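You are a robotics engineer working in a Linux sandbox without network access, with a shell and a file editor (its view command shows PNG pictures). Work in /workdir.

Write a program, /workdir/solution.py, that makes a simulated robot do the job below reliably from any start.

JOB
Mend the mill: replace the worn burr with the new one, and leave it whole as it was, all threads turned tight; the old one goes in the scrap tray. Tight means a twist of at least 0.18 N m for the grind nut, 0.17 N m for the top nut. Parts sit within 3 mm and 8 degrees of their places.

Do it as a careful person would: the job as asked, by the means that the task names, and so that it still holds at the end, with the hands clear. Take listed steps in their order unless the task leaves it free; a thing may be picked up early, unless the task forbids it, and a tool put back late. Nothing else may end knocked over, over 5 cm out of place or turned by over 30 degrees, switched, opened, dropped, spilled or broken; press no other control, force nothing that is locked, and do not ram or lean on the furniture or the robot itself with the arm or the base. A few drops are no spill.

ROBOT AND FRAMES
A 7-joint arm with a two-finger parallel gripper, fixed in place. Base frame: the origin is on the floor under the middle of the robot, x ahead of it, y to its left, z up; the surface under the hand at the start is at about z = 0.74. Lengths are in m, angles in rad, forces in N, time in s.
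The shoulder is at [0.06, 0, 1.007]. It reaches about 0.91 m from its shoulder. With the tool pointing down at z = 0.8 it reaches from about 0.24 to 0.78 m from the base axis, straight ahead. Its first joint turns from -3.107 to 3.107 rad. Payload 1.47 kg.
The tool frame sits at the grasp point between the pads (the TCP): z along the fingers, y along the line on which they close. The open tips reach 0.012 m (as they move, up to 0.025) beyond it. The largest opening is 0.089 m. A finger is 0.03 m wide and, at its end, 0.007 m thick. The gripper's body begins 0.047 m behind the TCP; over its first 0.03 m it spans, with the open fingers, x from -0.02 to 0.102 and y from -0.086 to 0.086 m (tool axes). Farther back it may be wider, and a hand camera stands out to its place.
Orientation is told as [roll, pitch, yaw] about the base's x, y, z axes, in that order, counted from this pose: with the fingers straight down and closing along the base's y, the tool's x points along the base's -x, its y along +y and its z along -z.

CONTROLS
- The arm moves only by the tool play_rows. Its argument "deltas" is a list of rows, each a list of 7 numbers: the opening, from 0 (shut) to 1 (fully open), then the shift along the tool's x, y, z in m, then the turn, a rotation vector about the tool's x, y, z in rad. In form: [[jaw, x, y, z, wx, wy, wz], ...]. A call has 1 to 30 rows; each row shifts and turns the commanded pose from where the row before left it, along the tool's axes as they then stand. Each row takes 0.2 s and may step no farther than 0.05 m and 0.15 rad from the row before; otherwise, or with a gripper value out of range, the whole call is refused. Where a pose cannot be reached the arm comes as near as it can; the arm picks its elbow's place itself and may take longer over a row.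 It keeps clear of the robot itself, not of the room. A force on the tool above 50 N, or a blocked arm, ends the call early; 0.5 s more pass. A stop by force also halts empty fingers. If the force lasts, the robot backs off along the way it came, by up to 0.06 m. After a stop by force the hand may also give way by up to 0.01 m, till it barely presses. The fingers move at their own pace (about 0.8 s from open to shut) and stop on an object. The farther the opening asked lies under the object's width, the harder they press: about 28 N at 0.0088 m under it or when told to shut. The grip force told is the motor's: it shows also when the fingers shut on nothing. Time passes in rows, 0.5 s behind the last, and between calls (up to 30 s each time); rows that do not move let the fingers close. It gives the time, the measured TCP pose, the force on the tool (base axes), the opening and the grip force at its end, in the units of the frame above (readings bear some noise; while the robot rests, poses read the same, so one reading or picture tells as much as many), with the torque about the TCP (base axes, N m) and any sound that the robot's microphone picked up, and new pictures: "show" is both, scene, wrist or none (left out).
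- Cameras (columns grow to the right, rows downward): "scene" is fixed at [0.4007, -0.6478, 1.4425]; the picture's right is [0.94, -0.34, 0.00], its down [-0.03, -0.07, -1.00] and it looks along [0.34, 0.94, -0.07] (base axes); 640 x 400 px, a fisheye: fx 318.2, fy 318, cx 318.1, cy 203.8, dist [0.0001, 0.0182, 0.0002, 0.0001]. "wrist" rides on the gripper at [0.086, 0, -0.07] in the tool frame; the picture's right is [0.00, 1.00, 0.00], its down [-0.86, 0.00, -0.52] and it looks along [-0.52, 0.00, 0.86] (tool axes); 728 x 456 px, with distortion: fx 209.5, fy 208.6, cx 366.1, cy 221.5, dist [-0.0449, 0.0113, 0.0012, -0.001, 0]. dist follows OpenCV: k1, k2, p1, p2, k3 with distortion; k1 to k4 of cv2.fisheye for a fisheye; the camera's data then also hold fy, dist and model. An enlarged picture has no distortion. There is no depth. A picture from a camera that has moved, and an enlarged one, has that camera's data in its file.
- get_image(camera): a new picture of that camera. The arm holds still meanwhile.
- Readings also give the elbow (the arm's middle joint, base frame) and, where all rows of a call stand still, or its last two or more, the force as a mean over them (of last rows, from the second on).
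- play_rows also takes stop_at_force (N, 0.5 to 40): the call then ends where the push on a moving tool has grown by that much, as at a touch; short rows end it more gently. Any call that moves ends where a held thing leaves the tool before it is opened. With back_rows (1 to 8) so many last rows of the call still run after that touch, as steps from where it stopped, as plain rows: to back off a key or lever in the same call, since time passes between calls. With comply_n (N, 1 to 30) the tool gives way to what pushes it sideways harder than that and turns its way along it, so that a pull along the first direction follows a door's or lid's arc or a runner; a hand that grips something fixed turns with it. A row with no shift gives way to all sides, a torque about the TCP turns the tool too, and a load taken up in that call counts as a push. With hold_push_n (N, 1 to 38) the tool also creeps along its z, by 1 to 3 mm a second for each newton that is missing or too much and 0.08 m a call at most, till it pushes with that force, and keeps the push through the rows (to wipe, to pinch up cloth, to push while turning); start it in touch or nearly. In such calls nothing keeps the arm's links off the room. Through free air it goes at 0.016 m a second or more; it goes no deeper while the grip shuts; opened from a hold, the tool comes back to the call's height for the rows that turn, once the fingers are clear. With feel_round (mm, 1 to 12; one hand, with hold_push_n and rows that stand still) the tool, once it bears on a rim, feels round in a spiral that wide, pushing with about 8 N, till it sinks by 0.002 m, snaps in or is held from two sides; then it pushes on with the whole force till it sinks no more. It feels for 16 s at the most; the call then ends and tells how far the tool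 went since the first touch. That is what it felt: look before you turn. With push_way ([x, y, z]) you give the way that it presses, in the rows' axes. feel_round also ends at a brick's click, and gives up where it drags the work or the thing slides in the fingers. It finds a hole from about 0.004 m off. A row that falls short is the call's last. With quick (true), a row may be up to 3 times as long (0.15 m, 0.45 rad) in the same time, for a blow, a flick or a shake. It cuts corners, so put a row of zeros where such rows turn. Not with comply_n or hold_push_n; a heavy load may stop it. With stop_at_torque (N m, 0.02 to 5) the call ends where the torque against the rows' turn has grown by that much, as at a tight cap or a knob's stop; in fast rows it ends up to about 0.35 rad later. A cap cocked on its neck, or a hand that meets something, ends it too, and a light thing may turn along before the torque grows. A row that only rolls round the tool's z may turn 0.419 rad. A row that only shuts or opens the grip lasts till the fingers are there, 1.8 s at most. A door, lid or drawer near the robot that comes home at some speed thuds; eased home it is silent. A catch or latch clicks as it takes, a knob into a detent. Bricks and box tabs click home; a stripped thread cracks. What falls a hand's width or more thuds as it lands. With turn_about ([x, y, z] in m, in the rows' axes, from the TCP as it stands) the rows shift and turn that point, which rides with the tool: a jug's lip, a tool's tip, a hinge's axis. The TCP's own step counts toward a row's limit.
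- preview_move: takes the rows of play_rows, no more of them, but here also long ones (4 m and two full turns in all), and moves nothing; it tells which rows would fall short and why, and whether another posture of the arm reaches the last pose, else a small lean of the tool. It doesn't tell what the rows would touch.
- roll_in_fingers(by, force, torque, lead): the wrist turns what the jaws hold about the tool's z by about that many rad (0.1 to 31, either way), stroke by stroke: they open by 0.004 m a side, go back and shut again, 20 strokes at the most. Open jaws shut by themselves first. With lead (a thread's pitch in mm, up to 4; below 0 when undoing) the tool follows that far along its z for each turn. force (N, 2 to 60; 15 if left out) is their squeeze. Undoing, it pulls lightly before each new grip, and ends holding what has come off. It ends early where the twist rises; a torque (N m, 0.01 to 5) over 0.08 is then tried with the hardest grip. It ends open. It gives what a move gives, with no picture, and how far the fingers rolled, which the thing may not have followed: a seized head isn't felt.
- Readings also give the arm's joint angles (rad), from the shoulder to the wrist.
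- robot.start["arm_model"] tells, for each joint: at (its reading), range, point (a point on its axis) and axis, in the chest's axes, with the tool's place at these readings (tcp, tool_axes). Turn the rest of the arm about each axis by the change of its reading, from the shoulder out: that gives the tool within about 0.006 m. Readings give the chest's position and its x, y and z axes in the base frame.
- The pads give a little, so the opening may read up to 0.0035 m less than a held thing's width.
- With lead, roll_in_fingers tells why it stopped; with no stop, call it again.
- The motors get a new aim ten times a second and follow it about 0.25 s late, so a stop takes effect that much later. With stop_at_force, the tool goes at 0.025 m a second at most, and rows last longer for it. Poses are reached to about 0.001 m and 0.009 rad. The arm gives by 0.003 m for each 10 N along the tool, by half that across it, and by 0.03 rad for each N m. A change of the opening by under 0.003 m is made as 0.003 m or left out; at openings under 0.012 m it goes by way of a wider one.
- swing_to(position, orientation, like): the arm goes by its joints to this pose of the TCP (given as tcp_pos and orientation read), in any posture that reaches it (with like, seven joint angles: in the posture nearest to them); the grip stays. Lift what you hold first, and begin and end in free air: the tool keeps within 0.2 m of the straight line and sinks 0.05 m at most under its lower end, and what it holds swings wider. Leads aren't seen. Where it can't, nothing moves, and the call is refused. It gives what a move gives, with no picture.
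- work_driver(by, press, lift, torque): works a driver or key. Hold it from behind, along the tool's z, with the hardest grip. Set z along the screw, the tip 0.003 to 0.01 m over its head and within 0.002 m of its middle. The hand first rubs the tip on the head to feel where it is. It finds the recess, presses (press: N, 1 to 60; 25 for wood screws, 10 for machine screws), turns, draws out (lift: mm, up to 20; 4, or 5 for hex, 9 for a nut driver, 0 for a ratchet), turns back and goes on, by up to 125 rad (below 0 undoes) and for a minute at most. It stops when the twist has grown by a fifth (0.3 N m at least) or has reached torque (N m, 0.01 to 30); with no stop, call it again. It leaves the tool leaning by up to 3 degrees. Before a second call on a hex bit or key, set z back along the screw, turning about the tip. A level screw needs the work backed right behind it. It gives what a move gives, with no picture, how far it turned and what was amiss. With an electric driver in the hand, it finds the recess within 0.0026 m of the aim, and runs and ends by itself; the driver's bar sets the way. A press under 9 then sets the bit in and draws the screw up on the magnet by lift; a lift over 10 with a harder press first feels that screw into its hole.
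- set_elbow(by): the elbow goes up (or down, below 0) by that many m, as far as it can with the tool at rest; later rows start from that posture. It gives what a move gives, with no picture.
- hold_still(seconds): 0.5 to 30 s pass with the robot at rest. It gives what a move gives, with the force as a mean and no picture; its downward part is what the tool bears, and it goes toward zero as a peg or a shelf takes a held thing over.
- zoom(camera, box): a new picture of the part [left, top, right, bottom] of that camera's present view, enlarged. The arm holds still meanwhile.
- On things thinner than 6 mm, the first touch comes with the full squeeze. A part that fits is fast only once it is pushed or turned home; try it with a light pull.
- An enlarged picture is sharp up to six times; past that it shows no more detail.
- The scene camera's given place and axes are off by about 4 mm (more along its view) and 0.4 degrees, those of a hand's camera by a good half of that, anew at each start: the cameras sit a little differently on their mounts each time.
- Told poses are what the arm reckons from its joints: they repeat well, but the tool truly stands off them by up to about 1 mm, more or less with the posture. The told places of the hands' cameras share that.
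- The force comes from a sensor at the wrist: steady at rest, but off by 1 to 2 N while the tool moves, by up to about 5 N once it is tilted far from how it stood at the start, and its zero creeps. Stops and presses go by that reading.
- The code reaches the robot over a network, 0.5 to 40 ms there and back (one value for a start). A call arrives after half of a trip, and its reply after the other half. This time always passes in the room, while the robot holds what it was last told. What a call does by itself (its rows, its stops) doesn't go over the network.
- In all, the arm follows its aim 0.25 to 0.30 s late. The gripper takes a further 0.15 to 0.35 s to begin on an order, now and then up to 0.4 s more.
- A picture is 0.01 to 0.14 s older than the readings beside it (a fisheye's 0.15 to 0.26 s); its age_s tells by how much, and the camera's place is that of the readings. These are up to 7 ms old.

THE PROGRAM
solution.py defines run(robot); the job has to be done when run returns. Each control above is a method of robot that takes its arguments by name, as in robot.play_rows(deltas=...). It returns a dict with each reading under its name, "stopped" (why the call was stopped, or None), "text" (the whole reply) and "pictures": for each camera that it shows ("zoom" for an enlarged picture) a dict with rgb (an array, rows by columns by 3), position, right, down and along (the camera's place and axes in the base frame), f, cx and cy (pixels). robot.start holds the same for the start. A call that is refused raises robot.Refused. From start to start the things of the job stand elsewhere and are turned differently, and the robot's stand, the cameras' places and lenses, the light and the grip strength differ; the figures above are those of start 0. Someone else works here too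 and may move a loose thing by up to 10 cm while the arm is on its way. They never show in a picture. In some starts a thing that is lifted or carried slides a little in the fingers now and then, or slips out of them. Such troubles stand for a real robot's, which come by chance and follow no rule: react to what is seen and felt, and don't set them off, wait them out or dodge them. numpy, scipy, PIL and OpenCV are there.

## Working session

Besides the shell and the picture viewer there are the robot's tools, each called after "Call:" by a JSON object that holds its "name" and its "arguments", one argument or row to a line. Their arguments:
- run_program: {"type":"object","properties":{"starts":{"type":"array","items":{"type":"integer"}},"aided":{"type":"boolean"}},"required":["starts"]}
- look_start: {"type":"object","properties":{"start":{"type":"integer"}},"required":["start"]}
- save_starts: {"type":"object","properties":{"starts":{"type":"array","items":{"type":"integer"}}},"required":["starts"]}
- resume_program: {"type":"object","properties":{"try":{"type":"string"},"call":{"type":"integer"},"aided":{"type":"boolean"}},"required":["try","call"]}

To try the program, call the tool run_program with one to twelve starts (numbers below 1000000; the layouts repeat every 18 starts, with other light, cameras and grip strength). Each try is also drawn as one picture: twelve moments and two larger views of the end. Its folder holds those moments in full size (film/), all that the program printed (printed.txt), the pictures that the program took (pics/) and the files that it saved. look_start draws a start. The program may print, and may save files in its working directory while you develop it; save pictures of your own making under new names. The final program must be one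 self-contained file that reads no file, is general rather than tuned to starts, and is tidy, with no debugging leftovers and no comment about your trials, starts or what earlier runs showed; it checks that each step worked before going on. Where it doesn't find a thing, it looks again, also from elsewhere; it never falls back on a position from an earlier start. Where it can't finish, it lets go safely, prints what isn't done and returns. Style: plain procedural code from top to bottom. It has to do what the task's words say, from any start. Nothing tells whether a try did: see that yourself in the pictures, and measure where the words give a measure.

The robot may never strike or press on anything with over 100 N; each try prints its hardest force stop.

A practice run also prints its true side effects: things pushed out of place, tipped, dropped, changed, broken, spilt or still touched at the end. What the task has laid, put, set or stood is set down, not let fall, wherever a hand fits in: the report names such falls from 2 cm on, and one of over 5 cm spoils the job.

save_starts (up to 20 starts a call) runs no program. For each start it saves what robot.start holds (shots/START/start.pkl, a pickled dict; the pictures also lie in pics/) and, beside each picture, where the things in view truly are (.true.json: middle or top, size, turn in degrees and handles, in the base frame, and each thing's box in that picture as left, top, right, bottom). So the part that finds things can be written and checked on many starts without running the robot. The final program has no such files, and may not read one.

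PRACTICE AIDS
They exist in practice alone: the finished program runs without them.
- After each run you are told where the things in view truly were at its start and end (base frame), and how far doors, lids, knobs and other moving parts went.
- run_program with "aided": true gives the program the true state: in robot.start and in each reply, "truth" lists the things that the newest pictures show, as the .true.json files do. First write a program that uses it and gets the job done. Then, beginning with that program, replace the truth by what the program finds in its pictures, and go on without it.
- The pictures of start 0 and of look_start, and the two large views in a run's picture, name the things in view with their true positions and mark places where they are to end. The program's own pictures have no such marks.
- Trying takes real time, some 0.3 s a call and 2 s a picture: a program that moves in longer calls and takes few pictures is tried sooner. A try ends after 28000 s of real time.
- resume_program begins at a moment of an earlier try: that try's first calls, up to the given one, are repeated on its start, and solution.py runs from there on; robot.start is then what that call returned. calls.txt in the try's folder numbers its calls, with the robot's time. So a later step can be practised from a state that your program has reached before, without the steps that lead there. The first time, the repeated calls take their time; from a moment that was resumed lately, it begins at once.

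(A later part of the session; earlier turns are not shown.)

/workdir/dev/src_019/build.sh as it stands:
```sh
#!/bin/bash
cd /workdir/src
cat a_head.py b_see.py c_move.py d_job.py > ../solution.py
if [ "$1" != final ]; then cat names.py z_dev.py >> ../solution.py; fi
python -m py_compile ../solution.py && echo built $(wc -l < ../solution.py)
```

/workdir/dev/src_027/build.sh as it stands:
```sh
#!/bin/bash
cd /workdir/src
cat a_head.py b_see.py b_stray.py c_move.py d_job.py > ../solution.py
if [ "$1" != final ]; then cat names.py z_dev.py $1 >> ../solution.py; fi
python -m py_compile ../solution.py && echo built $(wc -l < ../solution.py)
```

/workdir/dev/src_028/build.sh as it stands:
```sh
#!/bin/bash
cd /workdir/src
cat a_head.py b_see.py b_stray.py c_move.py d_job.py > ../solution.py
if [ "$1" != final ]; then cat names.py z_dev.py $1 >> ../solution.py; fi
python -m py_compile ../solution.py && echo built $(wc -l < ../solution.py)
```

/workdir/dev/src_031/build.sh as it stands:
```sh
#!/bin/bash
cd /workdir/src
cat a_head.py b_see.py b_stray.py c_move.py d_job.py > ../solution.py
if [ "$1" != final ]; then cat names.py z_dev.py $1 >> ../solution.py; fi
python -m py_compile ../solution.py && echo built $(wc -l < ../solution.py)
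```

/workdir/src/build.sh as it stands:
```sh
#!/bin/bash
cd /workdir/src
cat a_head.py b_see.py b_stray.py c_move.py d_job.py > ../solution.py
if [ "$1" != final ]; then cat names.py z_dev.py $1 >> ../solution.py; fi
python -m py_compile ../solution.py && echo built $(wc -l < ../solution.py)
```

```bash
cd /workdir/runs; for n in 218 219 221 217; do echo == $n; grep -n "put_on top nut" 032_start$n/log.txt | tail -1; awk '/put_on top nut/{b=""} {b=b"\n"$0} END{print b}' 032_start$n/log.txt | grep -v "mill_in_place" | cut -c1-150 | tail -42; done
```

```text
== 218
243: 830.3 c583    > put_on top nut

 830.3 c583    > put_on top nut
 838.0 c589     = sight top nut -> <0.6342,0.0786,0.9396 y110.3 t0.3> sup 0.93 v123
 844.6 c593     = feel_down 1.926,0.917 -> True
 844.6 c593    > start_thread top nut
 852.2 c596     = sight top nut -> <0.6346,0.0793,0.9165 y-124.6 t0.5> sup 0.92 v124
 852.2 c596    > run_down top nut
 862.2 c602     = sight top nut -> <0.6345,0.0794,0.9158 y-109.6 t0.5> sup 0.93 v125
 871.6 c608     = sight top nut -> <0.6347,0.0795,0.9152 y-109.6 t0.5> sup 0.92 v126
 881.3 c614     = sight top nut -> <0.6347,0.0796,0.9143 y-109.6 t0.5> sup 0.92 v127
 890.9 c620     = sight top nut -> <0.6345,0.0793,0.9140 y-109.6 t0.6> sup 0.94 v128
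 900.5 c626     = sight top nut -> <0.6347,0.0794,0.9133 y-109.6 t0.5> sup 0.90 v129
 910.1 c632     = sight top nut -> <0.6346,0.0794,0.9127 y-109.6 t0.6> sup 0.92 v130
 922.3 c638     = sight top nut -> <0.6345,0.0795,0.9120 y-109.6 t0.5> sup 0.93 v131
 934.4 c644     = sight top nut -> <0.6345,0.0794,0.9112 y-109.6 t0.6> sup 0.90 v132
 944.2 c650     = sight top nut -> <0.6355,0.0794,0.9111 y69.3 t0.4> sup 0.97 v133
 944.2 c650     > tighten top nut
 954.4 c659     > search_shaft top nut
 963.5 c666      = sight top nut -> <0.6352,0.0800,0.9123 y69.3 t3.2> sup 0.61 v135
 963.5 c666    = seated top nut -> True
 963.5 c666  > point_crank 
 968.6 c672     = match brown v137 -> (<0.6349,0.0796,0.8990 y-57.5 t0.0>,1.985)
 968.6 c672    = crank_angle .. -> -2.569 deg -57.4 sup [0.95] v137
 968.6 c672   = crank_error  -> -0.034
 968.6 c672  > withdraw 
 969.5 c674  END mill crank top nut grind nut bridge new burr worn burr scrap tray
== 219
232: 759.5 c547    > put_on top nut

 759.5 c547    > put_on top nut
 767.5 c553     = sight top nut -> <0.6345,0.0303,0.9371 y120.7 t0.9> sup 0.96 v118
 770.9 c555     = feel_down 2.106,0.917 -> True
 770.9 c555    > start_thread top nut
 778.5 c558     = sight top nut -> <0.6346,0.0305,0.9163 y-114.2 t0.5> sup 0.88 v119
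 778.5 c558    > run_down top nut
 789.1 c564     = sight top nut -> <0.6345,0.0306,0.9158 y-114.5 t0.4> sup 0.81 v120
 798.8 c570     = sight top nut -> <0.6343,0.0305,0.9151 y-114.5 t0.5> sup 0.85 v121
 808.4 c576     = sight top nut -> <0.6340,0.0307,0.9144 y-114.5 t0.4> sup 0.85 v122
 817.7 c582     = sight top nut -> <0.6344,0.0307,0.9138 y-114.5 t0.4> sup 0.85 v123
 827.5 c588     = sight top nut -> <0.6344,0.0307,0.9132 y-114.5 t0.4> sup 0.89 v124
 836.8 c594     = sight top nut -> <0.6342,0.0306,0.9125 y-114.5 t0.4> sup 0.88 v125
 848.4 c600     = sight top nut -> <0.6343,0.0306,0.9118 y-114.5 t0.4> sup 0.86 v126
 859.9 c606     = sight top nut -> <0.6343,0.0309,0.9112 y-114.5 t0.3> sup 0.90 v127
 868.9 c612     = sight top nut -> <0.6354,0.0301,0.9111 y51.2 t0.4> sup 0.96 v128
 868.9 c612     > tighten top nut
 881.8 c625     > search_shaft top nut
 888.9 c632      = sight top nut -> <0.6348,0.0306,0.9107 y51.2 t0.2> sup 0.89 v130
 888.9 c632    = seated top nut -> True
 888.9 c632  > point_crank 
 894.1 c638     = match brown v132 -> (<0.6347,0.0303,0.8990 y-58.6 t0.0>,1.988)
 894.1 c638    = crank_angle .. -> -2.611 deg -59.2 sup [0.95] v132
 894.1 c638   = crank_error  -> -0.07457
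 902.7 c643   > search_shaft top nut
 909.0 c650    = sight top nut -> <0.6347,0.0305,0.9107 y51.2 t0.1> sup 0.88 v134
 909.0 c650   > grip_on_shaft top nut
 916.2 c658     = sight top nut -> <0.6344,0.0305,0.9108 y-114.4 t0.4> sup 0.89 v136
 916.2 c658    = close_on top nut,<0.0000,0.0000,0.0260 y0.0 t0.0> -> True
 917.5 c659   > tighten top nut
 936.1 c677     = match brown v138 -> (<0.6348,0.0305,0.8990 y-55.2 t0.0>,1.968)
 936.1 c677    = crank_angle .. -> -2.547 deg -55.5 sup [0.9] v138
 936.1 c677   = crank_error  -> -0.0108
 936.1 c677  > withdraw 
 937.0 c679  END mill crank top nut grind nut bridge new burr worn burr scrap tray
== 221
244: 816.4 c592    > put_on top nut

 816.4 c592    > put_on top nut
 824.1 c598     = sight top nut -> <0.6341,0.0295,0.9396 y105.6 t0.1> sup 0.96 v123
 827.9 c600     = feel_down 1.843,0.917 -> True
 827.9 c600    > start_thread top nut
 835.5 c603     = sight top nut -> <0.6352,0.0296,0.9162 y-129.3 t0.4> sup 0.92 v124
 835.5 c603    > run_down top nut
 845.9 c609     = sight top nut -> <0.6352,0.0296,0.9157 y-114.5 t0.4> sup 0.93 v125
 855.9 c615     = sight top nut -> <0.6352,0.0296,0.9154 y-114.5 t0.4> sup 0.93 v126
 865.3 c621     = sight top nut -> <0.6351,0.0294,0.9148 y-114.5 t0.4> sup 0.93 v127
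 874.7 c627     = sight top nut -> <0.6351,0.0294,0.9139 y-114.5 t0.4> sup 0.93 v128
 883.8 c633     = sight top nut -> <0.6352,0.0296,0.9134 y-114.5 t0.4> sup 0.94 v129
 893.2 c639     = sight top nut -> <0.6353,0.0296,0.9125 y-114.5 t0.4> sup 0.92 v130
 904.6 c645     = sight top nut -> <0.6352,0.0293,0.9118 y-114.5 t0.4> sup 0.92 v131
 916.3 c651     = sight top nut -> <0.6352,0.0294,0.9111 y-114.5 t0.4> sup 0.94 v132
 924.7 c657     = sight top nut -> <0.6342,0.0295,0.9110 y70.4 t0.4> sup 0.96 v133
 924.7 c657     > tighten top nut
 936.4 c669     > search_shaft top nut
 943.8 c676      = sight top nut -> <0.6351,0.0298,0.9129 y70.4 t3.2> sup 0.62 v135
 943.8 c676    = seated top nut -> True
 943.8 c676  > point_crank 
 949.1 c682     = match brown v137 -> (<0.6348,0.0295,0.8990 y-57.5 t0.0>,1.997)
 949.1 c682    = crank_angle .. -> -2.583 deg -58.2 sup [0.95] v137
 949.1 c682   = crank_error  -> -0.04858
 949.1 c682  > withdraw 
 949.9 c684  END mill crank top nut grind nut bridge new burr worn burr scrap tray
== 217
218: 751.6 c518    > put_on top nut

 751.6 c518    > put_on top nut
 759.9 c524     = sight top nut -> <0.6356,0.0315,0.9399 y120.6 t0.1> sup 0.94 v113
 763.5 c526     = feel_down 2.106,0.917 -> True
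 763.5 c526    > start_thread top nut
 771.1 c529     = sight top nut -> <0.6352,0.0301,0.9161 y-114.3 t0.1> sup 0.90 v114
 771.1 c529    > run_down top nut
 781.7 c535     = sight top nut -> <0.6351,0.0300,0.9152 y-114.4 t0.1> sup 0.93 v115
 791.2 c541     = sight top nut -> <0.6351,0.0302,0.9147 y-114.4 t0.0> sup 0.92 v116
 800.8 c547     = sight top nut -> <0.6349,0.0301,0.9143 y-114.4 t0.1> sup 0.93 v117
 810.5 c553     = sight top nut -> <0.6350,0.0302,0.9136 y-114.4 t0.1> sup 0.93 v118
 820.2 c559     = sight top nut -> <0.6353,0.0300,0.9131 y-114.4 t0.1> sup 0.90 v119
 829.6 c565     = sight top nut -> <0.6351,0.0299,0.9123 y-114.4 t0.1> sup 0.93 v120
 841.5 c571     = sight top nut -> <0.6353,0.0300,0.9118 y-114.4 t0.0> sup 0.94 v121
 853.1 c577     = sight top nut -> <0.6352,0.0301,0.9111 y-114.4 t0.0> sup 0.92 v122
 862.8 c583     = sight top nut -> <0.6353,0.0313,0.9109 y66.7 t0.0> sup 0.96 v123
 862.8 c583     > tighten top nut
 874.4 c594     > search_shaft top nut
 882.6 c601      = sight top nut -> <0.6353,0.0306,0.9105 y66.7 t0.2> sup 0.88 v125
 882.6 c601    = seated top nut -> True
 882.6 c601  > point_crank 
 888.1 c607     = match brown v127 -> (<0.6352,0.0309,0.8990 y-56.3 t0.0>,1.985)
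 888.1 c607    = crank_angle .. -> -2.568 deg -57.0 sup [0.98] v127
 888.1 c607   = crank_error  -> -0.03535
 888.1 c607  > withdraw 
 889.0 c609  END mill crank top nut grind nut bridge new burr worn burr scrap tray
```

```bash
cd /workdir/runs; for n in 218 219 221 217; do echo == $n; grep "topnut" 032_start$n/moves.txt | tail -24 | grep -E "tighten|run_down" | sed -E 's/ q\[.*\] / /; s/ p\[[^]]*\]//' | cut -c1-190 | tail -16; done
```

```text
== 218
 924.7 c640 run_down_topnut play_rows n1 {} o[0.002, -0.002, 1.229] F[-0.6, 0.3, 0.1] T[-0.04, -0.08, -0.01] gap0.0355  []
 928.2 c641 run_down_topnut play_rows n11 {} o[0.0, 0.0, -0.956] F[-2.9, -0.8, 0.5] T[-0.05, -0.01, 0.0] gap0.0248  []
 933.4 c642 run_down_topnut play_rows n21 {'stop_at_torque': 0.12} o[0.002, 0.0, 1.23] F[-5.9, 0.4, 2.2] T[-0.09, -0.08, 0.03] gap0.0248  []
 936.4 c645 run_down_topnut play_rows n1 {} o[0.002, 0.002, 1.23] F[-0.4, 0.2, -0.4] T[-0.04, -0.05, 0.0] gap0.036  []
 937.2 c646 run_down_topnut play_rows n1 {} o[0.002, 0.002, 1.23] F[-0.3, 0.4, -0.4] T[-0.06, -0.03, 0.0] gap0.036  []
 941.0 c647 run_down_topnut play_rows n11 {} o[0.002, -0.002, -0.951] F[-2.8, -1.2, 0.1] T[-0.02, 0.0, 0.0] gap0.0248  []
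 943.2 c648 run_down_topnut play_rows n21 {'stop_at_torque': 0.12} o[0.002, -0.005, -1.932] F[-0.9, -0.4, 0.0] T[0.02, -0.03, -0.07] gap0.0248 stopped in row 6: the torque grew by the amount
 945.8 c651 tighten_topnut play_rows n1 {} o[0.002, -0.005, -1.932] F[-0.4, 0.0, -0.1] T[0.01, -0.04, 0.0] gap0.036  []
 946.5 c652 tighten_topnut play_rows n1 {} o[0.0, -0.005, -1.932] F[-0.5, -0.1, -0.5] T[0.0, -0.08, 0.0] gap0.036  []
 948.9 c653 tighten_topnut play_rows n4 {} o[0.002, 0.002, -0.951] F[-1.5, -0.4, 0.2] T[-0.03, -0.09, 0.01] gap0.0248  []
 949.7 c654 tighten_topnut play_rows n1 {} o[0.002, 0.002, -1.281] F[-1.0, -0.3, -0.2] T[-0.06, -0.09, 0.17] gap0.0248  []
 950.5 c655 tighten_topnut play_rows n1 {} o[0.0, 0.002, -1.611] F[-1.4, 0.5, -0.1] T[0.01, 0.01, 0.05] gap0.0245  []
 951.2 c656 tighten_topnut play_rows n1 {} o[-0.003, 0.0, -1.939] F[-3.4, -0.3, 0.4] T[-0.01, -0.01, 0.23] gap0.024  []
 952.0 c657 tighten_topnut play_rows n1 {} o[-0.005, -0.003, -2.267] F[-3.3, -0.4, 0.1] T[0.01, -0.07, 0.24] gap0.0245  []
 953.2 c658 tighten_topnut play_rows n1 {} o[-0.005, -0.004, -2.27] F[-0.5, 0.2, -0.4] T[-0.03, -0.06, 0.0] gap0.0384  []
 954.4 c659 tighten_topnut play_rows n3 {} o[-0.002, 0.0, -2.269] F[-0.5, 0.2, -0.6] T[-0.03, -0.06, -0.01] gap0.0384  []
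== 219
 918.8 c660 tighten_topnut play_rows n1 {} o[-0.002, 0.003, 1.642] F[0.5, 0.3, -0.2] T[-0.05, 0.1, -0.01] gap0.0358  []
 919.5 c661 tighten_topnut play_rows n1 {} o[-0.002, 0.003, 1.642] F[0.3, 0.3, -0.4] T[-0.05, 0.07, 0.0] gap0.0358  []
 923.0 c662 tighten_topnut play_rows n10 {} o[0.004, -0.002, -1.042] F[0.4, 0.3, 0.5] T[-0.01, 0.02, -0.01] gap0.025  []
 923.8 c663 tighten_topnut play_rows n1 {} o[0.004, 0.0, -1.356] F[2.1, 1.2, 0.1] T[-0.03, 0.14, 0.29] gap0.0243  []
 924.6 c664 tighten_topnut play_rows n1 {} o[0.001, 0.0, -1.695] F[3.3, 0.9, 0.1] T[-0.03, 0.05, 0.14] gap0.025  []
 925.3 c665 tighten_topnut play_rows n1 {} o[0.006, 0.004, -2.023] F[3.0, -0.3, 0.4] T[0.01, 0.03, 0.22] gap0.025  []
 926.2 c666 tighten_topnut play_rows n1 {} o[0.002, -0.002, -2.358] F[0.9, -1.6, 0.1] T[-0.01, 0.05, 0.08] gap0.0243  []
 926.9 c667 tighten_topnut play_rows n1 {} o[0.005, 0.0, -2.686] F[2.9, -1.8, 0.0] T[-0.06, 0.05, 0.18] gap0.025  []
 927.6 c668 tighten_topnut play_rows n1 {} o[0.002, 0.002, -3.011] F[1.3, -3.0, -0.3] T[0.04, 0.08, 0.35] gap0.0243  []
 929.0 c669 tighten_topnut play_rows n1 {} o[0.002, 0.002, -3.021] F[0.4, 0.0, -0.2] T[0.01, 0.09, -0.01] gap0.0387  []
 930.1 c670 tighten_topnut play_rows n3 {} o[0.0, 0.004, -3.019] F[0.4, 0.2, -0.1] T[-0.03, 0.09, -0.01] gap0.0387  []
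 931.0 c671 tighten_topnut play_rows n2 {} o[0.0, 0.004, -3.021] F[0.3, 0.2, -0.5] T[-0.01, 0.06, 0.0] gap0.0387  []
 933.2 c672 tighten_topnut play_rows n8 {} o[0.0, 0.002, 2.178] F[0.4, 0.3, 0.2] T[-0.03, 0.09, -0.01] gap0.089  []
 934.1 c673 tighten_topnut swing_to n0 {} o[0.0, 0.002, 2.182] F[0.1, 0.1, -0.2] T[-0.02, 0.04, 0.0] gap0.089  []
== 221
 917.7 c652 run_down_topnut play_rows n1 {} o[0.002, 0.0, 1.143] F[0.4, 0.5, -0.4] T[-0.07, 0.04, 0.0] gap0.0355  []
 918.5 c653 run_down_topnut play_rows n1 {} o[0.002, 0.0, 1.143] F[0.4, 0.5, -0.4] T[-0.08, 0.04, 0.0] gap0.0355  []
 922.0 c654 run_down_topnut play_rows n11 {} o[0.003, 0.0, -1.035] F[0.7, 0.5, -0.5] T[-0.06, 0.01, 0.02] gap0.025  []
 923.7 c655 run_down_topnut play_rows n21 {'stop_at_torque': 0.12} o[0.003, 0.0, -1.913] F[0.2, 0.5, -0.5] T[-0.04, 0.04, -0.07] gap0.0243 stopped in row 6: the torque grew by the amount ask
 926.2 c658 tighten_topnut play_rows n1 {} o[0.003, 0.0, -1.913] F[0.3, 0.4, -0.3] T[-0.07, 0.03, 0.0] gap0.0355  []
 926.9 c659 tighten_topnut play_rows n1 {} o[0.003, 0.0, -1.913] F[0.3, 0.4, -0.4] T[-0.07, 0.02, 0.0] gap0.0355  []
 929.0 c660 tighten_topnut play_rows n4 {} o[0.005, -0.002, -1.033] F[1.4, 0.5, -0.3] T[-0.04, 0.0, 0.02] gap0.025  []
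 929.8 c661 tighten_topnut play_rows n1 {} o[0.002, 0.002, -1.365] F[0.7, 0.7, -0.4] T[-0.11, 0.08, 0.08] gap0.025  []
 930.5 c662 tighten_topnut play_rows n1 {} o[0.002, 0.002, -1.693] F[0.0, 0.3, -0.2] T[-0.08, 0.0, 0.09] gap0.025  []
 931.2 c663 tighten_topnut play_rows n1 {} o[0.0, 0.002, -2.021] F[-0.1, 0.5, -0.3] T[-0.07, -0.01, 0.13] gap0.024  []
 931.9 c664 tighten_topnut play_rows n1 {} o[0.0, 0.002, -2.347] F[0.3, 0.4, -0.3] T[-0.06, 0.05, 0.2] gap0.0243  []
 932.6 c665 tighten_topnut play_rows n1 {} o[0.0, 0.002, -2.677] F[0.6, 0.2, -0.3] T[-0.07, 0.06, 0.23] gap0.025  []
 933.4 c666 tighten_topnut play_rows n1 {} o[0.0, 0.002, -3.012] F[0.1, 0.4, -0.3] T[-0.05, 0.0, 0.06] gap0.0243  []
 934.2 c667 tighten_topnut play_rows n1 {} o[-0.002, 0.002, 2.946] F[0.3, 0.3, -0.2] T[-0.07, 0.02, 0.23] gap0.025  []
 935.3 c668 tighten_topnut play_rows n1 {} o[-0.002, 0.002, 2.936] F[0.4, 0.4, -0.3] T[-0.07, 0.04, 0.0] gap0.039  []
 936.4 c669 tighten_topnut play_rows n3 {} o[-0.002, 0.003, 2.936] F[0.3, 0.4, -0.3] T[-0.07, 0.02, 0.0] gap0.039  []
== 217
 852.0 c575 run_down_topnut play_rows n21 {'stop_at_torque': 0.12} o[-0.002, -0.004, 1.147] F[-1.2, -0.1, 0.1] T[0.02, -0.09, 0.0] gap0.0248  []
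 854.7 c578 run_down_topnut play_rows n1 {} o[-0.002, -0.004, 1.147] F[-0.5, -0.2, 0.2] T[0.03, -0.08, 0.02] gap0.0356  []
 855.5 c579 run_down_topnut play_rows n1 {} o[-0.002, -0.004, 1.147] F[-0.3, -0.1, 0.1] T[0.02, -0.05, 0.02] gap0.0356  []
 859.3 c580 run_down_topnut play_rows n11 {} o[0.0, -0.004, -1.035] F[-1.3, -0.4, 0.2] T[0.0, -0.03, 0.04] gap0.0248  []
 861.8 c581 run_down_topnut play_rows n21 {'stop_at_torque': 0.12} o[0.0, -0.003, -1.978] F[-0.6, -0.1, 0.4] T[0.07, 0.01, -0.06] gap0.0248 stopped in row 6: the torque grew by the amount as
 864.5 c584 tighten_topnut play_rows n1 {} o[0.0, -0.003, -1.976] F[-0.3, -0.2, 0.1] T[0.06, -0.04, 0.02] gap0.036  []
 865.3 c585 tighten_topnut play_rows n1 {} o[0.0, -0.003, -1.976] F[-0.3, -0.2, 0.2] T[0.05, -0.06, 0.02] gap0.036  []
 867.4 c586 tighten_topnut play_rows n4 {} o[0.002, 0.002, -1.035] F[-1.9, -0.9, 0.5] T[0.04, -0.02, 0.03] gap0.0248  []
 868.2 c587 tighten_topnut play_rows n1 {} o[0.002, 0.0, -1.361] F[-0.3, -0.3, 0.0] T[0.01, -0.04, 0.15] gap0.0248  []
 869.0 c588 tighten_topnut play_rows n1 {} o[0.002, 0.002, -1.694] F[0.1, -0.2, 0.2] T[0.03, -0.06, 0.17] gap0.0239  []
 869.7 c589 tighten_topnut play_rows n1 {} o[0.002, 0.001, -2.023] F[0.0, -0.3, 0.1] T[0.02, -0.06, 0.18] gap0.0239  []
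 870.5 c590 tighten_topnut play_rows n1 {} o[0.002, 0.003, -2.348] F[3.0, -0.7, 0.1] T[0.06, -0.04, 0.29] gap0.0245  []
 871.3 c591 tighten_topnut play_rows n1 {} o[0.0, 0.002, -2.683] F[1.5, -1.1, 0.2] T[0.03, -0.08, 0.2] gap0.0248  []
 872.0 c592 tighten_topnut play_rows n1 {} o[0.0, 0.002, -3.005] F[-0.3, -0.7, 0.0] T[0.03, -0.08, 0.26] gap0.0245  []
 873.2 c593 tighten_topnut play_rows n1 {} o[0.0, 0.001, -3.016] F[-0.4, -0.1, 0.0] T[0.03, -0.06, 0.02] gap0.0389  []
 874.4 c594 tighten_topnut play_rows n3 {} o[0.0, 0.001, -3.016] F[-0.2, -0.2, -0.1] T[0.04, -0.04, 0.01] gap0.0389  []
```

```bash
cd /workdir/src; ./build.sh final; cp ../solution.py ../dev/final_v2.py; cp -r /workdir/src /workdir/dev/src_033
```

```text
built 1553
```

Call:
{"name": "run_program", "arguments": {
  "starts": [300,301,302,303,304,305,306,307,308,309,310,311]
}}

```text
start 300: the program ran to its end; ended at 907 s after 635 calls; force stops 0; side effects: none; picture: runs/033_start300/film.png
truly, at the start (base frame, m): new burr middle [0.648, 0.193, 0.757], turned -49.0 degrees; bearing bridge middle [0.635, 0.03, 0.874], turned -90.0 degrees; mill crank middle [0.66, -0.006, 0.917], turned -55.0 degrees; grind nut middle [0.635, 0.03, 0.889], turned -90.0 degrees; top nut middle [0.635, 0.03, 0.92], turned -90.0 degrees; worn burr middle [0.635, 0.03, 0.848], turned -90.0 degrees; mill scrap top [0.665, -0.23, 0.744], turned -90.0 degrees
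truly, at the end (base frame, m): new burr middle [0.635, 0.031, 0.848], turned -76.0 degrees; bearing bridge middle [0.635, 0.03, 0.874], turned -90.0 degrees; mill crank middle [0.659, -0.007, 0.916], turned -57.0 degrees; grind nut middle [0.635, 0.03, 0.889], turned 75.0 degrees; top nut middle [0.635, 0.03, 0.92], turned 32.0 degrees; worn burr middle [0.665, -0.229, 0.761], turned 159.0 degrees; mill scrap top [0.665, -0.23, 0.744], turned -90.0 degrees; hand coffee mill middle [0.635, 0.03, 0.831], turned -90.0 degrees; coffee mill drawer middle [0.624, 0.03, 0.77], slid to 0.0 (shut 0.0, open 0.06); leaflet middle [0.901, 0.224, 0.873], turned -93.0 degrees; scrap tray middle [0.665, -0.23, 0.752], turned -90.0 degrees
truly, parts that move: coffee mill drawer slides from 0 (shut) to 60 (open) mm: 0 at the start, 0 to 0 on the way, 0 at the end
The mill is mended.

start 301: the program ran to its end; ended at 874 s after 607 calls; force stops 0; side effects: none; picture: runs/033_start301/film.png
truly, at the start (base frame, m): new burr middle [0.598, 0.209, 0.757], turned 143.0 degrees; bearing bridge middle [0.635, -0.02, 0.874], turned -90.0 degrees; mill crank middle [0.66, -0.056, 0.917], turned -55.0 degrees; grind nut middle [0.635, -0.02, 0.889], turned -90.0 degrees; top nut middle [0.635, -0.02, 0.92], turned -90.0 degrees; worn burr middle [0.635, -0.02, 0.848], turned -90.0 degrees; mill scrap top [0.665, -0.28, 0.744], turned -90.0 degrees; hand coffee mill middle [0.635, -0.02, 0.831], turned -90.0 degrees; coffee mill drawer middle [0.624, -0.02, 0.77], slid to 0.0 (shut 0.0, open 0.06)
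truly, at the end (base frame, m): new burr middle [0.634, -0.02, 0.848], turned 127.0 degrees; bearing bridge middle [0.635, -0.02, 0.874], turned -90.0 degrees; mill crank middle [0.659, -0.057, 0.916], turned -57.0 degrees; grind nut middle [0.635, -0.02, 0.889], turned 83.0 degrees; top nut middle [0.635, -0.02, 0.92], turned 18.0 degrees; worn burr middle [0.665, -0.281, 0.761], turned -24.0 degrees; mill scrap top [0.665, -0.28, 0.744], turned -90.0 degrees; hand coffee mill middle [0.635, -0.02, 0.831], turned -90.0 degrees; coffee mill drawer middle [0.624, -0.02, 0.77], slid to 0.0 (shut 0.0, open 0.06); scrap tray middle [0.665, -0.28, 0.752], turned -90.0 degrees
truly, parts that move: coffee mill drawer slides from 0 (shut) to 60 (open) mm: 0 at the start, 0 to 0 on the way, 0 at the end
The mill is mended.

start 302: the program ran to its end; ended at 922 s after 653 calls; force stops 0; side effects: none; picture: runs/033_start302/film.png
truly, at the start (base frame, m): new burr middle [0.567, 0.235, 0.757], turned -78.0 degrees; bearing bridge middle [0.685, 0.08, 0.874], turned -90.0 degrees; mill crank middle [0.71, 0.044, 0.917], turned -55.0 degrees; grind nut middle [0.685, 0.08, 0.889], turned -90.0 degrees; top nut middle [0.685, 0.08, 0.92], turned -90.0 degrees; worn burr middle [0.685, 0.08, 0.848], turned -90.0 degrees; mill scrap top [0.715, -0.18, 0.744], turned -90.0 degrees
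truly, at the end (base frame, m): new burr middle [0.685, 0.08, 0.848], turned -101.0 degrees; bearing bridge middle [0.685, 0.079, 0.874], turned -90.0 degrees; mill crank middle [0.71, 0.044, 0.916], turned -55.0 degrees; grind nut middle [0.685, 0.08, 0.889], turned 78.0 degrees; top nut middle [0.685, 0.08, 0.92], turned 18.0 degrees; worn burr middle [0.715, -0.178, 0.761], turned 165.0 degrees; mill scrap top [0.716, -0.18, 0.744], turned -90.0 degrees; hand coffee mill middle [0.685, 0.08, 0.831], turned -90.0 degrees; coffee mill drawer middle [0.674, 0.08, 0.77], slid to 0.0 (shut 0.0, open 0.06); scrap tray middle [0.716, -0.18, 0.752], turned -90.0 degrees; leaflet middle [0.91, 0.401, 0.873], turned -94.0 degrees
truly, parts that move: coffee mill drawer slides from 0 (shut) to 60 (open) mm: 0 at the start, 0 to 0 on the way, 0 at the end
The mill is mended.

start 303: the program ran to its end; ended at 1088 s after 776 calls; force stops 0; side effects: none; picture: runs/033_start303/film.png
truly, at the start (base frame, m): new burr middle [0.584, 0.36, 0.757], turned 84.0 degrees; bearing bridge middle [0.635, 0.23, 0.874], turned -90.0 degrees; mill crank middle [0.66, 0.194, 0.917], turned -55.0 degrees; grind nut middle [0.635, 0.23, 0.889], turned -90.0 degrees; top nut middle [0.635, 0.23, 0.92], turned -90.0 degrees; worn burr middle [0.635, 0.23, 0.848], turned -90.0 degrees; mill scrap top [0.665, -0.03, 0.744], turned -90.0 degrees
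truly, at the end (base frame, m): new burr middle [0.635, 0.23, 0.848], turned 32.0 degrees; bearing bridge middle [0.635, 0.23, 0.874], turned -90.0 degrees; mill crank middle [0.658, 0.193, 0.916], turned -58.0 degrees; grind nut middle [0.635, 0.23, 0.889], turned 81.0 degrees; top nut middle [0.635, 0.23, 0.92], turned 25.0 degrees; worn burr middle [0.663, -0.03, 0.761], turned 177.0 degrees; mill scrap top [0.666, -0.03, 0.744], turned -90.0 degrees; hand coffee mill middle [0.635, 0.23, 0.831], turned -90.0 degrees; coffee mill drawer middle [0.624, 0.23, 0.77], slid to 0.0 (shut 0.0, open 0.06); leaflet middle [0.867, 0.436, 0.873], turned -86.0 degrees; scrap tray middle [0.666, -0.03, 0.752], turned -90.0 degrees
truly, parts that move: coffee mill drawer slides from 0 (shut) to 60 (open) mm: 0 at the start, 0 to 0 on the way, 0 at the end
The mill is mended.

start 304: the program ran to its end; ended at 942 s after 658 calls; force stops 0; side effects: none; picture: runs/033_start304/film.png
truly, at the start (base frame, m): new burr middle [0.667, 0.078, 0.757], turned 174.0 degrees; bearing bridge middle [0.685, -0.07, 0.874], turned -90.0 degrees; mill crank middle [0.71, -0.106, 0.917], turned -55.0 degrees; grind nut middle [0.685, -0.07, 0.889], turned -90.0 degrees; top nut middle [0.685, -0.07, 0.92], turned -90.0 degrees; worn burr middle [0.685, -0.07, 0.848], turned -90.0 degrees; mill scrap top [0.715, -0.33, 0.744], turned -90.0 degrees
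truly, at the end (base frame, m): new burr middle [0.686, -0.07, 0.848], turned 124.0 degrees; bearing bridge middle [0.685, -0.07, 0.874], turned -90.0 degrees; mill crank middle [0.711, -0.106, 0.916], turned -54.0 degrees; grind nut middle [0.685, -0.07, 0.889], turned 78.0 degrees; top nut middle [0.685, -0.07, 0.92], turned 24.0 degrees; worn burr middle [0.715, -0.329, 0.761], turned -27.0 degrees; mill scrap top [0.715, -0.33, 0.744], turned -90.0 degrees; hand coffee mill middle [0.685, -0.07, 0.831], turned -90.0 degrees; coffee mill drawer middle [0.674, -0.07, 0.77], slid to 0.0 (shut 0.0, open 0.06); scrap tray middle [0.715, -0.33, 0.752], turned -90.0 degrees; leaflet middle [0.855, 0.271, 0.873], turned -105.0 degrees
truly, parts that move: coffee mill drawer slides from 0 (shut) to 60 (open) mm: 0 at the start, 0 to 0 on the way, 0 at the end
The mill is mended.

start 305: the program ran to its end; ended at 959 s after 679 calls; force stops 0; side effects: none; picture: runs/033_start305/film.png
truly, at the start (base frame, m): new burr middle [0.562, 0.224, 0.757], turned 129.0 degrees; bearing bridge middle [0.635, 0.03, 0.874], turned -90.0 degrees; mill crank middle [0.66, -0.006, 0.917], turned -55.0 degrees; grind nut middle [0.635, 0.03, 0.889], turned -90.0 degrees; top nut middle [0.635, 0.03, 0.92], turned -90.0 degrees; worn burr middle [0.635, 0.03, 0.848], turned -90.0 degrees; mill scrap top [0.665, -0.23, 0.744], turned -90.0 degrees
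truly, at the end (base frame, m): new burr middle [0.635, 0.03, 0.848], turned 103.0 degrees; bearing bridge middle [0.635, 0.03, 0.874], turned -90.0 degrees; mill crank middle [0.659, -0.007, 0.916], turned -57.0 degrees; grind nut middle [0.635, 0.03, 0.889], turned 72.0 degrees; top nut middle [0.635, 0.03, 0.92], turned 22.0 degrees; worn burr middle [0.664, -0.23, 0.761], turned 159.0 degrees; mill scrap top [0.666, -0.23, 0.744], turned -90.0 degrees; hand coffee mill middle [0.635, 0.03, 0.831], turned -90.0 degrees; coffee mill drawer middle [0.624, 0.03, 0.77], slid to 0.0 (shut 0.0, open 0.06); scrap tray middle [0.666, -0.23, 0.752], turned -90.0 degrees; leaflet middle [0.916, 0.288, 0.873], turned -90.0 degrees
truly, parts that move: coffee mill drawer slides from 0 (shut) to 60 (open) mm: 0 at the start, 0 to 0 on the way, 0 at the end
The mill is mended.

start 306: the program ran to its end; ended at 958 s after 672 calls; force stops 0; side effects: none; picture: runs/033_start306/film.png
truly, at the start (base frame, m): new burr middle [0.682, -0.027, 0.757], turned -99.0 degrees; bearing bridge middle [0.635, -0.17, 0.874], turned -90.0 degrees; mill crank middle [0.66, -0.206, 0.917], turned -55.0 degrees; grind nut middle [0.635, -0.17, 0.889], turned -90.0 degrees; top nut middle [0.635, -0.17, 0.92], turned -90.0 degrees; worn burr middle [0.635, -0.17, 0.848], turned -90.0 degrees; mill scrap top [0.665, -0.43, 0.744], turned -90.0 degrees
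truly, at the end (base frame, m): new burr middle [0.635, -0.17, 0.848], turned 180.0 degrees; bearing bridge middle [0.636, -0.17, 0.874], turned -90.0 degrees; mill crank middle [0.66, -0.206, 0.916], turned -56.0 degrees; grind nut middle [0.635, -0.17, 0.889], turned 72.0 degrees; top nut middle [0.635, -0.17, 0.92], turned 54.0 degrees; worn burr middle [0.664, -0.428, 0.761], turned -35.0 degrees; mill scrap top [0.665, -0.43, 0.744], turned -90.0 degrees; hand coffee mill middle [0.635, -0.17, 0.831], turned -90.0 degrees; coffee mill drawer middle [0.624, -0.17, 0.77], slid to 0.0 (shut 0.0, open 0.06); scrap tray middle [0.665, -0.43, 0.752], turned -90.0 degrees; leaflet middle [0.895, 0.12, 0.873], turned -85.0 degrees
truly, parts that move: coffee mill drawer slides from 0 (shut) to 60 (open) mm: 0 at the start, 0 to 0 on the way, 0 at the end
the top nut slipped out of the fingers; looking for it
The mill is mended.

start 307: the program ran to its end; ended at 894 s after 639 calls; force stops 0; side effects: none; picture: runs/033_start307/film.png
truly, at the start (base frame, m): new burr middle [0.52, 0.147, 0.757], turned 77.0 degrees; bearing bridge middle [0.635, 0.03, 0.874], turned -90.0 degrees; mill crank middle [0.66, -0.006, 0.917], turned -55.0 degrees; grind nut middle [0.635, 0.03, 0.889], turned -90.0 degrees; top nut middle [0.635, 0.03, 0.92], turned -90.0 degrees; worn burr middle [0.635, 0.03, 0.848], turned -90.0 degrees; mill scrap top [0.665, -0.23, 0.744], turned -90.0 degrees; hand coffee mill middle [0.635, 0.03, 0.831], turned -90.0 degrees; coffee mill drawer middle [0.624, 0.03, 0.77], slid to 0.0 (shut 0.0, open 0.06)
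truly, at the end (base frame, m): new burr middle [0.635, 0.03, 0.848], turned 66.0 degrees; bearing bridge middle [0.635, 0.029, 0.874], turned -90.0 degrees; mill crank middle [0.658, -0.007, 0.916], turned -58.0 degrees; grind nut middle [0.635, 0.03, 0.889], turned 83.0 degrees; top nut middle [0.635, 0.03, 0.92], turned 24.0 degrees; worn burr middle [0.665, -0.232, 0.761], turned 159.0 degrees; mill scrap top [0.665, -0.23, 0.744], turned -90.0 degrees; hand coffee mill middle [0.635, 0.03, 0.831], turned -90.0 degrees; coffee mill drawer middle [0.624, 0.03, 0.77], slid to 0.0 (shut 0.0, open 0.06); scrap tray middle [0.665, -0.23, 0.752], turned -90.0 degrees; leaflet middle [0.79, 0.388, 0.873], turned -104.0 degrees
truly, parts that move: coffee mill drawer slides from 0 (shut) to 60 (open) mm: 0 at the start, 0 to 0 on the way, 0 at the end
the crank slipped out of the fingers; looking for it
The mill is mended.

start 308: the program ran to its end; ended at 1033 s after 751 calls; force stops 0; side effects: none; picture: runs/033_start308/film.png
truly, at the start (base frame, m): new burr middle [0.613, 0.283, 0.757], turned 37.0 degrees; bearing bridge middle [0.635, 0.08, 0.874], turned -90.0 degrees; mill crank middle [0.66, 0.044, 0.917], turned -55.0 degrees; grind nut middle [0.635, 0.08, 0.889], turned -90.0 degrees; top nut middle [0.635, 0.08, 0.92], turned -90.0 degrees; worn burr middle [0.635, 0.08, 0.848], turned -90.0 degrees; mill scrap top [0.665, -0.18, 0.744], turned -90.0 degrees; hand coffee mill middle [0.635, 0.08, 0.831], turned -90.0 degrees; coffee mill drawer middle [0.624, 0.08, 0.77], slid to 0.0 (shut 0.0, open 0.06)
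truly, at the end (base frame, m): new burr middle [0.635, 0.08, 0.848], turned 15.0 degrees; bearing bridge middle [0.635, 0.08, 0.874], turned -90.0 degrees; mill crank middle [0.659, 0.043, 0.916], turned -57.0 degrees; grind nut middle [0.635, 0.08, 0.889], turned 81.0 degrees; top nut middle [0.635, 0.08, 0.92], turned 13.0 degrees; worn burr middle [0.666, -0.18, 0.761], turned 163.0 degrees; mill scrap top [0.665, -0.18, 0.744], turned -90.0 degrees; hand coffee mill middle [0.635, 0.08, 0.831], turned -90.0 degrees; coffee mill drawer middle [0.624, 0.08, 0.77], slid to 0.0 (shut 0.0, open 0.06); leaflet middle [0.848, 0.308, 0.873], turned -91.0 degrees; scrap tray middle [0.665, -0.18, 0.752], turned -90.0 degrees
truly, parts that move: coffee mill drawer slides from 0 (shut) to 60 (open) mm: 0 at the start, 0 to 0 on the way, 0 at the end
The mill is mended.

start 309: the program ran to its end; ended at 938 s after 678 calls; force stops 0; side effects: none; picture: runs/033_start309/film.png
truly, at the start (base frame, m): new burr middle [0.587, 0.193, 0.757], turned -77.0 degrees; bearing bridge middle [0.635, 0.03, 0.874], turned -90.0 degrees; mill crank middle [0.66, -0.006, 0.917], turned -55.0 degrees; grind nut middle [0.635, 0.03, 0.889], turned -90.0 degrees; top nut middle [0.635, 0.03, 0.92], turned -90.0 degrees; worn burr middle [0.635, 0.03, 0.848], turned -90.0 degrees; mill scrap top [0.665, -0.23, 0.744], turned -90.0 degrees; hand coffee mill middle [0.635, 0.03, 0.831], turned -90.0 degrees; coffee mill drawer middle [0.624, 0.03, 0.77], slid to 0.0 (shut 0.0, open 0.06)
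truly, at the end (base frame, m): new burr middle [0.635, 0.03, 0.848], turned -119.0 degrees; bearing bridge middle [0.636, 0.03, 0.874], turned -90.0 degrees; mill crank middle [0.66, -0.006, 0.916], turned -55.0 degrees; grind nut middle [0.635, 0.03, 0.889], turned 68.0 degrees; top nut middle [0.635, 0.03, 0.92], turned 22.0 degrees; worn burr middle [0.664, -0.23, 0.761], turned 159.0 degrees; mill scrap top [0.665, -0.23, 0.744], turned -90.0 degrees; hand coffee mill middle [0.635, 0.03, 0.831], turned -90.0 degrees; coffee mill drawer middle [0.624, 0.03, 0.77], slid to 0.0 (shut 0.0, open 0.06); scrap tray middle [0.665, -0.23, 0.752], turned -90.0 degrees; leaflet middle [0.81, 0.353, 0.873], turned -105.0 degrees
truly, parts that move: coffee mill drawer slides from 0 (shut) to 60 (open) mm: 0 at the start, 0 to 0 on the way, 0 at the end
The mill is mended.

start 310: the program ran to its end; ended at 917 s after 638 calls; force stops 0; side effects: none; picture: runs/033_start310/film.png
truly, at the start (base frame, m): new burr middle [0.507, 0.195, 0.757], turned -100.0 degrees; bearing bridge middle [0.685, 0.08, 0.874], turned -90.0 degrees; mill crank middle [0.71, 0.044, 0.917], turned -55.0 degrees; grind nut middle [0.685, 0.08, 0.889], turned -90.0 degrees; top nut middle [0.685, 0.08, 0.92], turned -90.0 degrees; worn burr middle [0.685, 0.08, 0.848], turned -90.0 degrees; mill scrap top [0.715, -0.18, 0.744], turned -90.0 degrees
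truly, at the end (base frame, m): new burr middle [0.685, 0.08, 0.848], turned -124.0 degrees; bearing bridge middle [0.686, 0.08, 0.874], turned -90.0 degrees; mill crank middle [0.708, 0.043, 0.916], turned -58.0 degrees; grind nut middle [0.685, 0.08, 0.889], turned 86.0 degrees; top nut middle [0.685, 0.08, 0.92], turned 21.0 degrees; worn burr middle [0.716, -0.18, 0.761], turned 165.0 degrees; mill scrap top [0.715, -0.18, 0.744], turned -90.0 degrees; hand coffee mill middle [0.685, 0.08, 0.831], turned -90.0 degrees; coffee mill drawer middle [0.674, 0.08, 0.77], slid to 0.0 (shut 0.0, open 0.06); scrap tray middle [0.715, -0.18, 0.752], turned -90.0 degrees
truly, parts that move: coffee mill drawer slides from 0 (shut) to 60 (open) mm: 0 at the start, 0 to 0 on the way, 0 at the end
The mill is mended.

start 311: the program ran to its end; ended at 988 s after 717 calls; force stops 0; side effects: none; picture: runs/033_start311/film.png
truly, at the start (base frame, m): new burr middle [0.57, 0.162, 0.757], turned 35.0 degrees; bearing bridge middle [0.635, 0.03, 0.874], turned -90.0 degrees; mill crank middle [0.66, -0.006, 0.917], turned -55.0 degrees; grind nut middle [0.635, 0.03, 0.889], turned -90.0 degrees; top nut middle [0.635, 0.03, 0.92], turned -90.0 degrees; worn burr middle [0.635, 0.03, 0.848], turned -90.0 degrees; mill scrap top [0.665, -0.23, 0.744], turned -90.0 degrees
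truly, at the end (base frame, m): new burr middle [0.635, 0.03, 0.848], turned -37.0 degrees; bearing bridge middle [0.635, 0.03, 0.874], turned -90.0 degrees; mill crank middle [0.66, -0.006, 0.916], turned -55.0 degrees; grind nut middle [0.635, 0.03, 0.889], turned 78.0 degrees; top nut middle [0.635, 0.03, 0.92], turned 41.0 degrees; worn burr middle [0.663, -0.231, 0.761], turned 152.0 degrees; mill scrap top [0.665, -0.23, 0.744], turned -90.0 degrees; hand coffee mill middle [0.635, 0.03, 0.831], turned -90.0 degrees; coffee mill drawer middle [0.624, 0.03, 0.77], slid to 0.0 (shut 0.0, open 0.06); scrap tray middle [0.665, -0.23, 0.752], turned -90.0 degrees; leaflet middle [0.889, 0.336, 0.873], turned -83.0 degrees
truly, parts that move: coffee mill drawer slides from 0 (shut) to 60 (open) mm: 0 at the start, 0 to 0 on the way, 0 at the end
the bridge slipped out of the fingers; looking for it
the top nut slipped out of the fingers; looking for it
The mill is mended.
```

View /workdir/runs/033_start311/film.png

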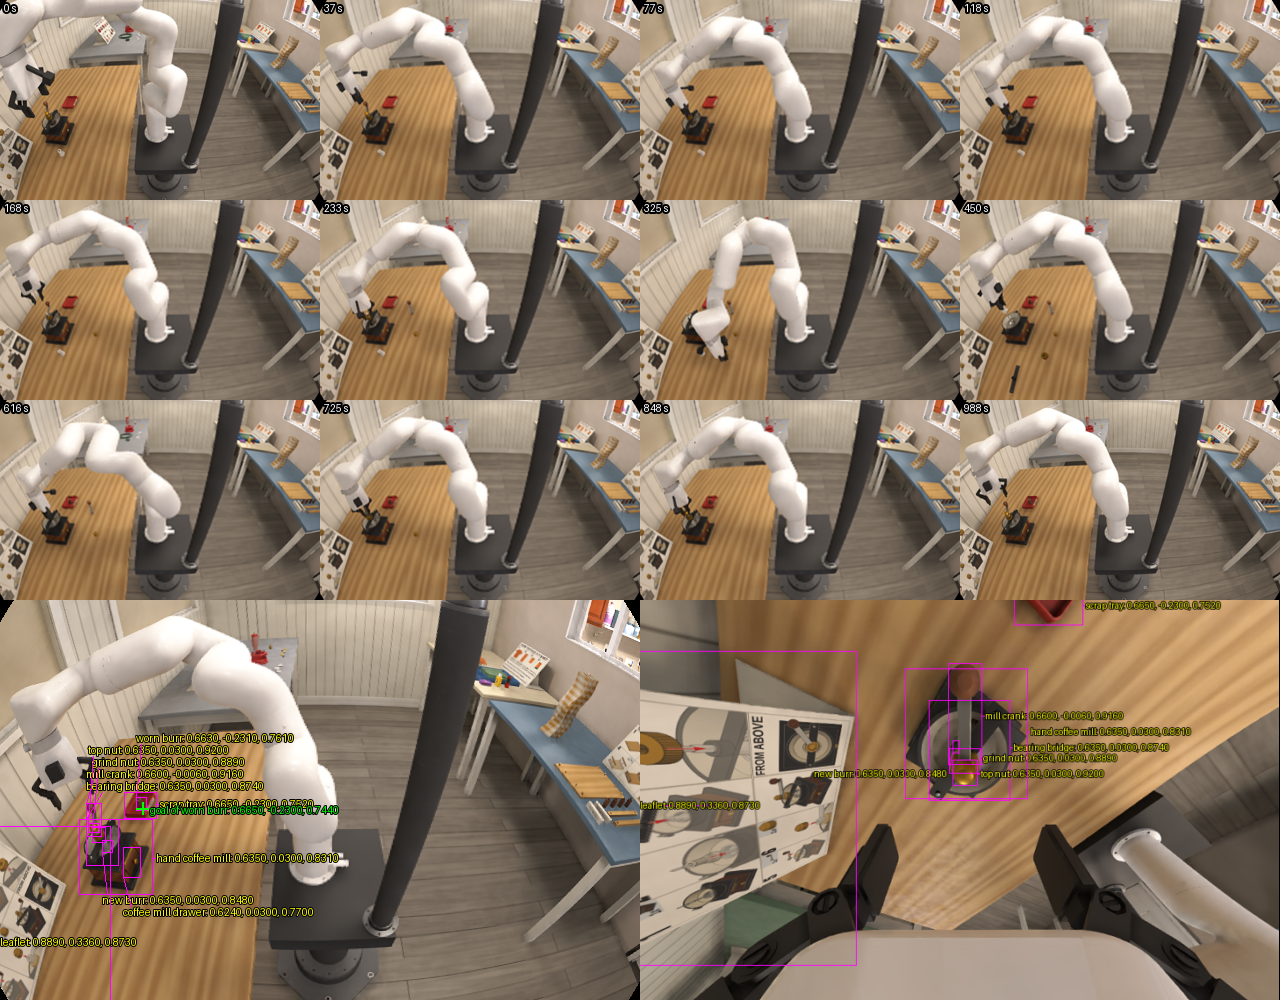

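```bash
cd /workdir; cat runs/033_start311/printed.txt; ls runs/033_start311 | head; head -5 runs/033_start311/calls.txt; cmp solution.py dev/final_v2.py && echo same; grep -nE "open\(|pickle|import os|truth|debug|TODO" solution.py
```

```text
the bridge slipped out of the fingers; looking for it
the top nut slipped out of the fingers; looking for it
The mill is mended.
calls.txt
film
film.png
pics
printed.txt
solution.py
1 3.6 s swing_to
2 3.6 s get_image
3 4.7 s hold_still
4 4.7 s zoom
5 8.1 s play_rows
same
```

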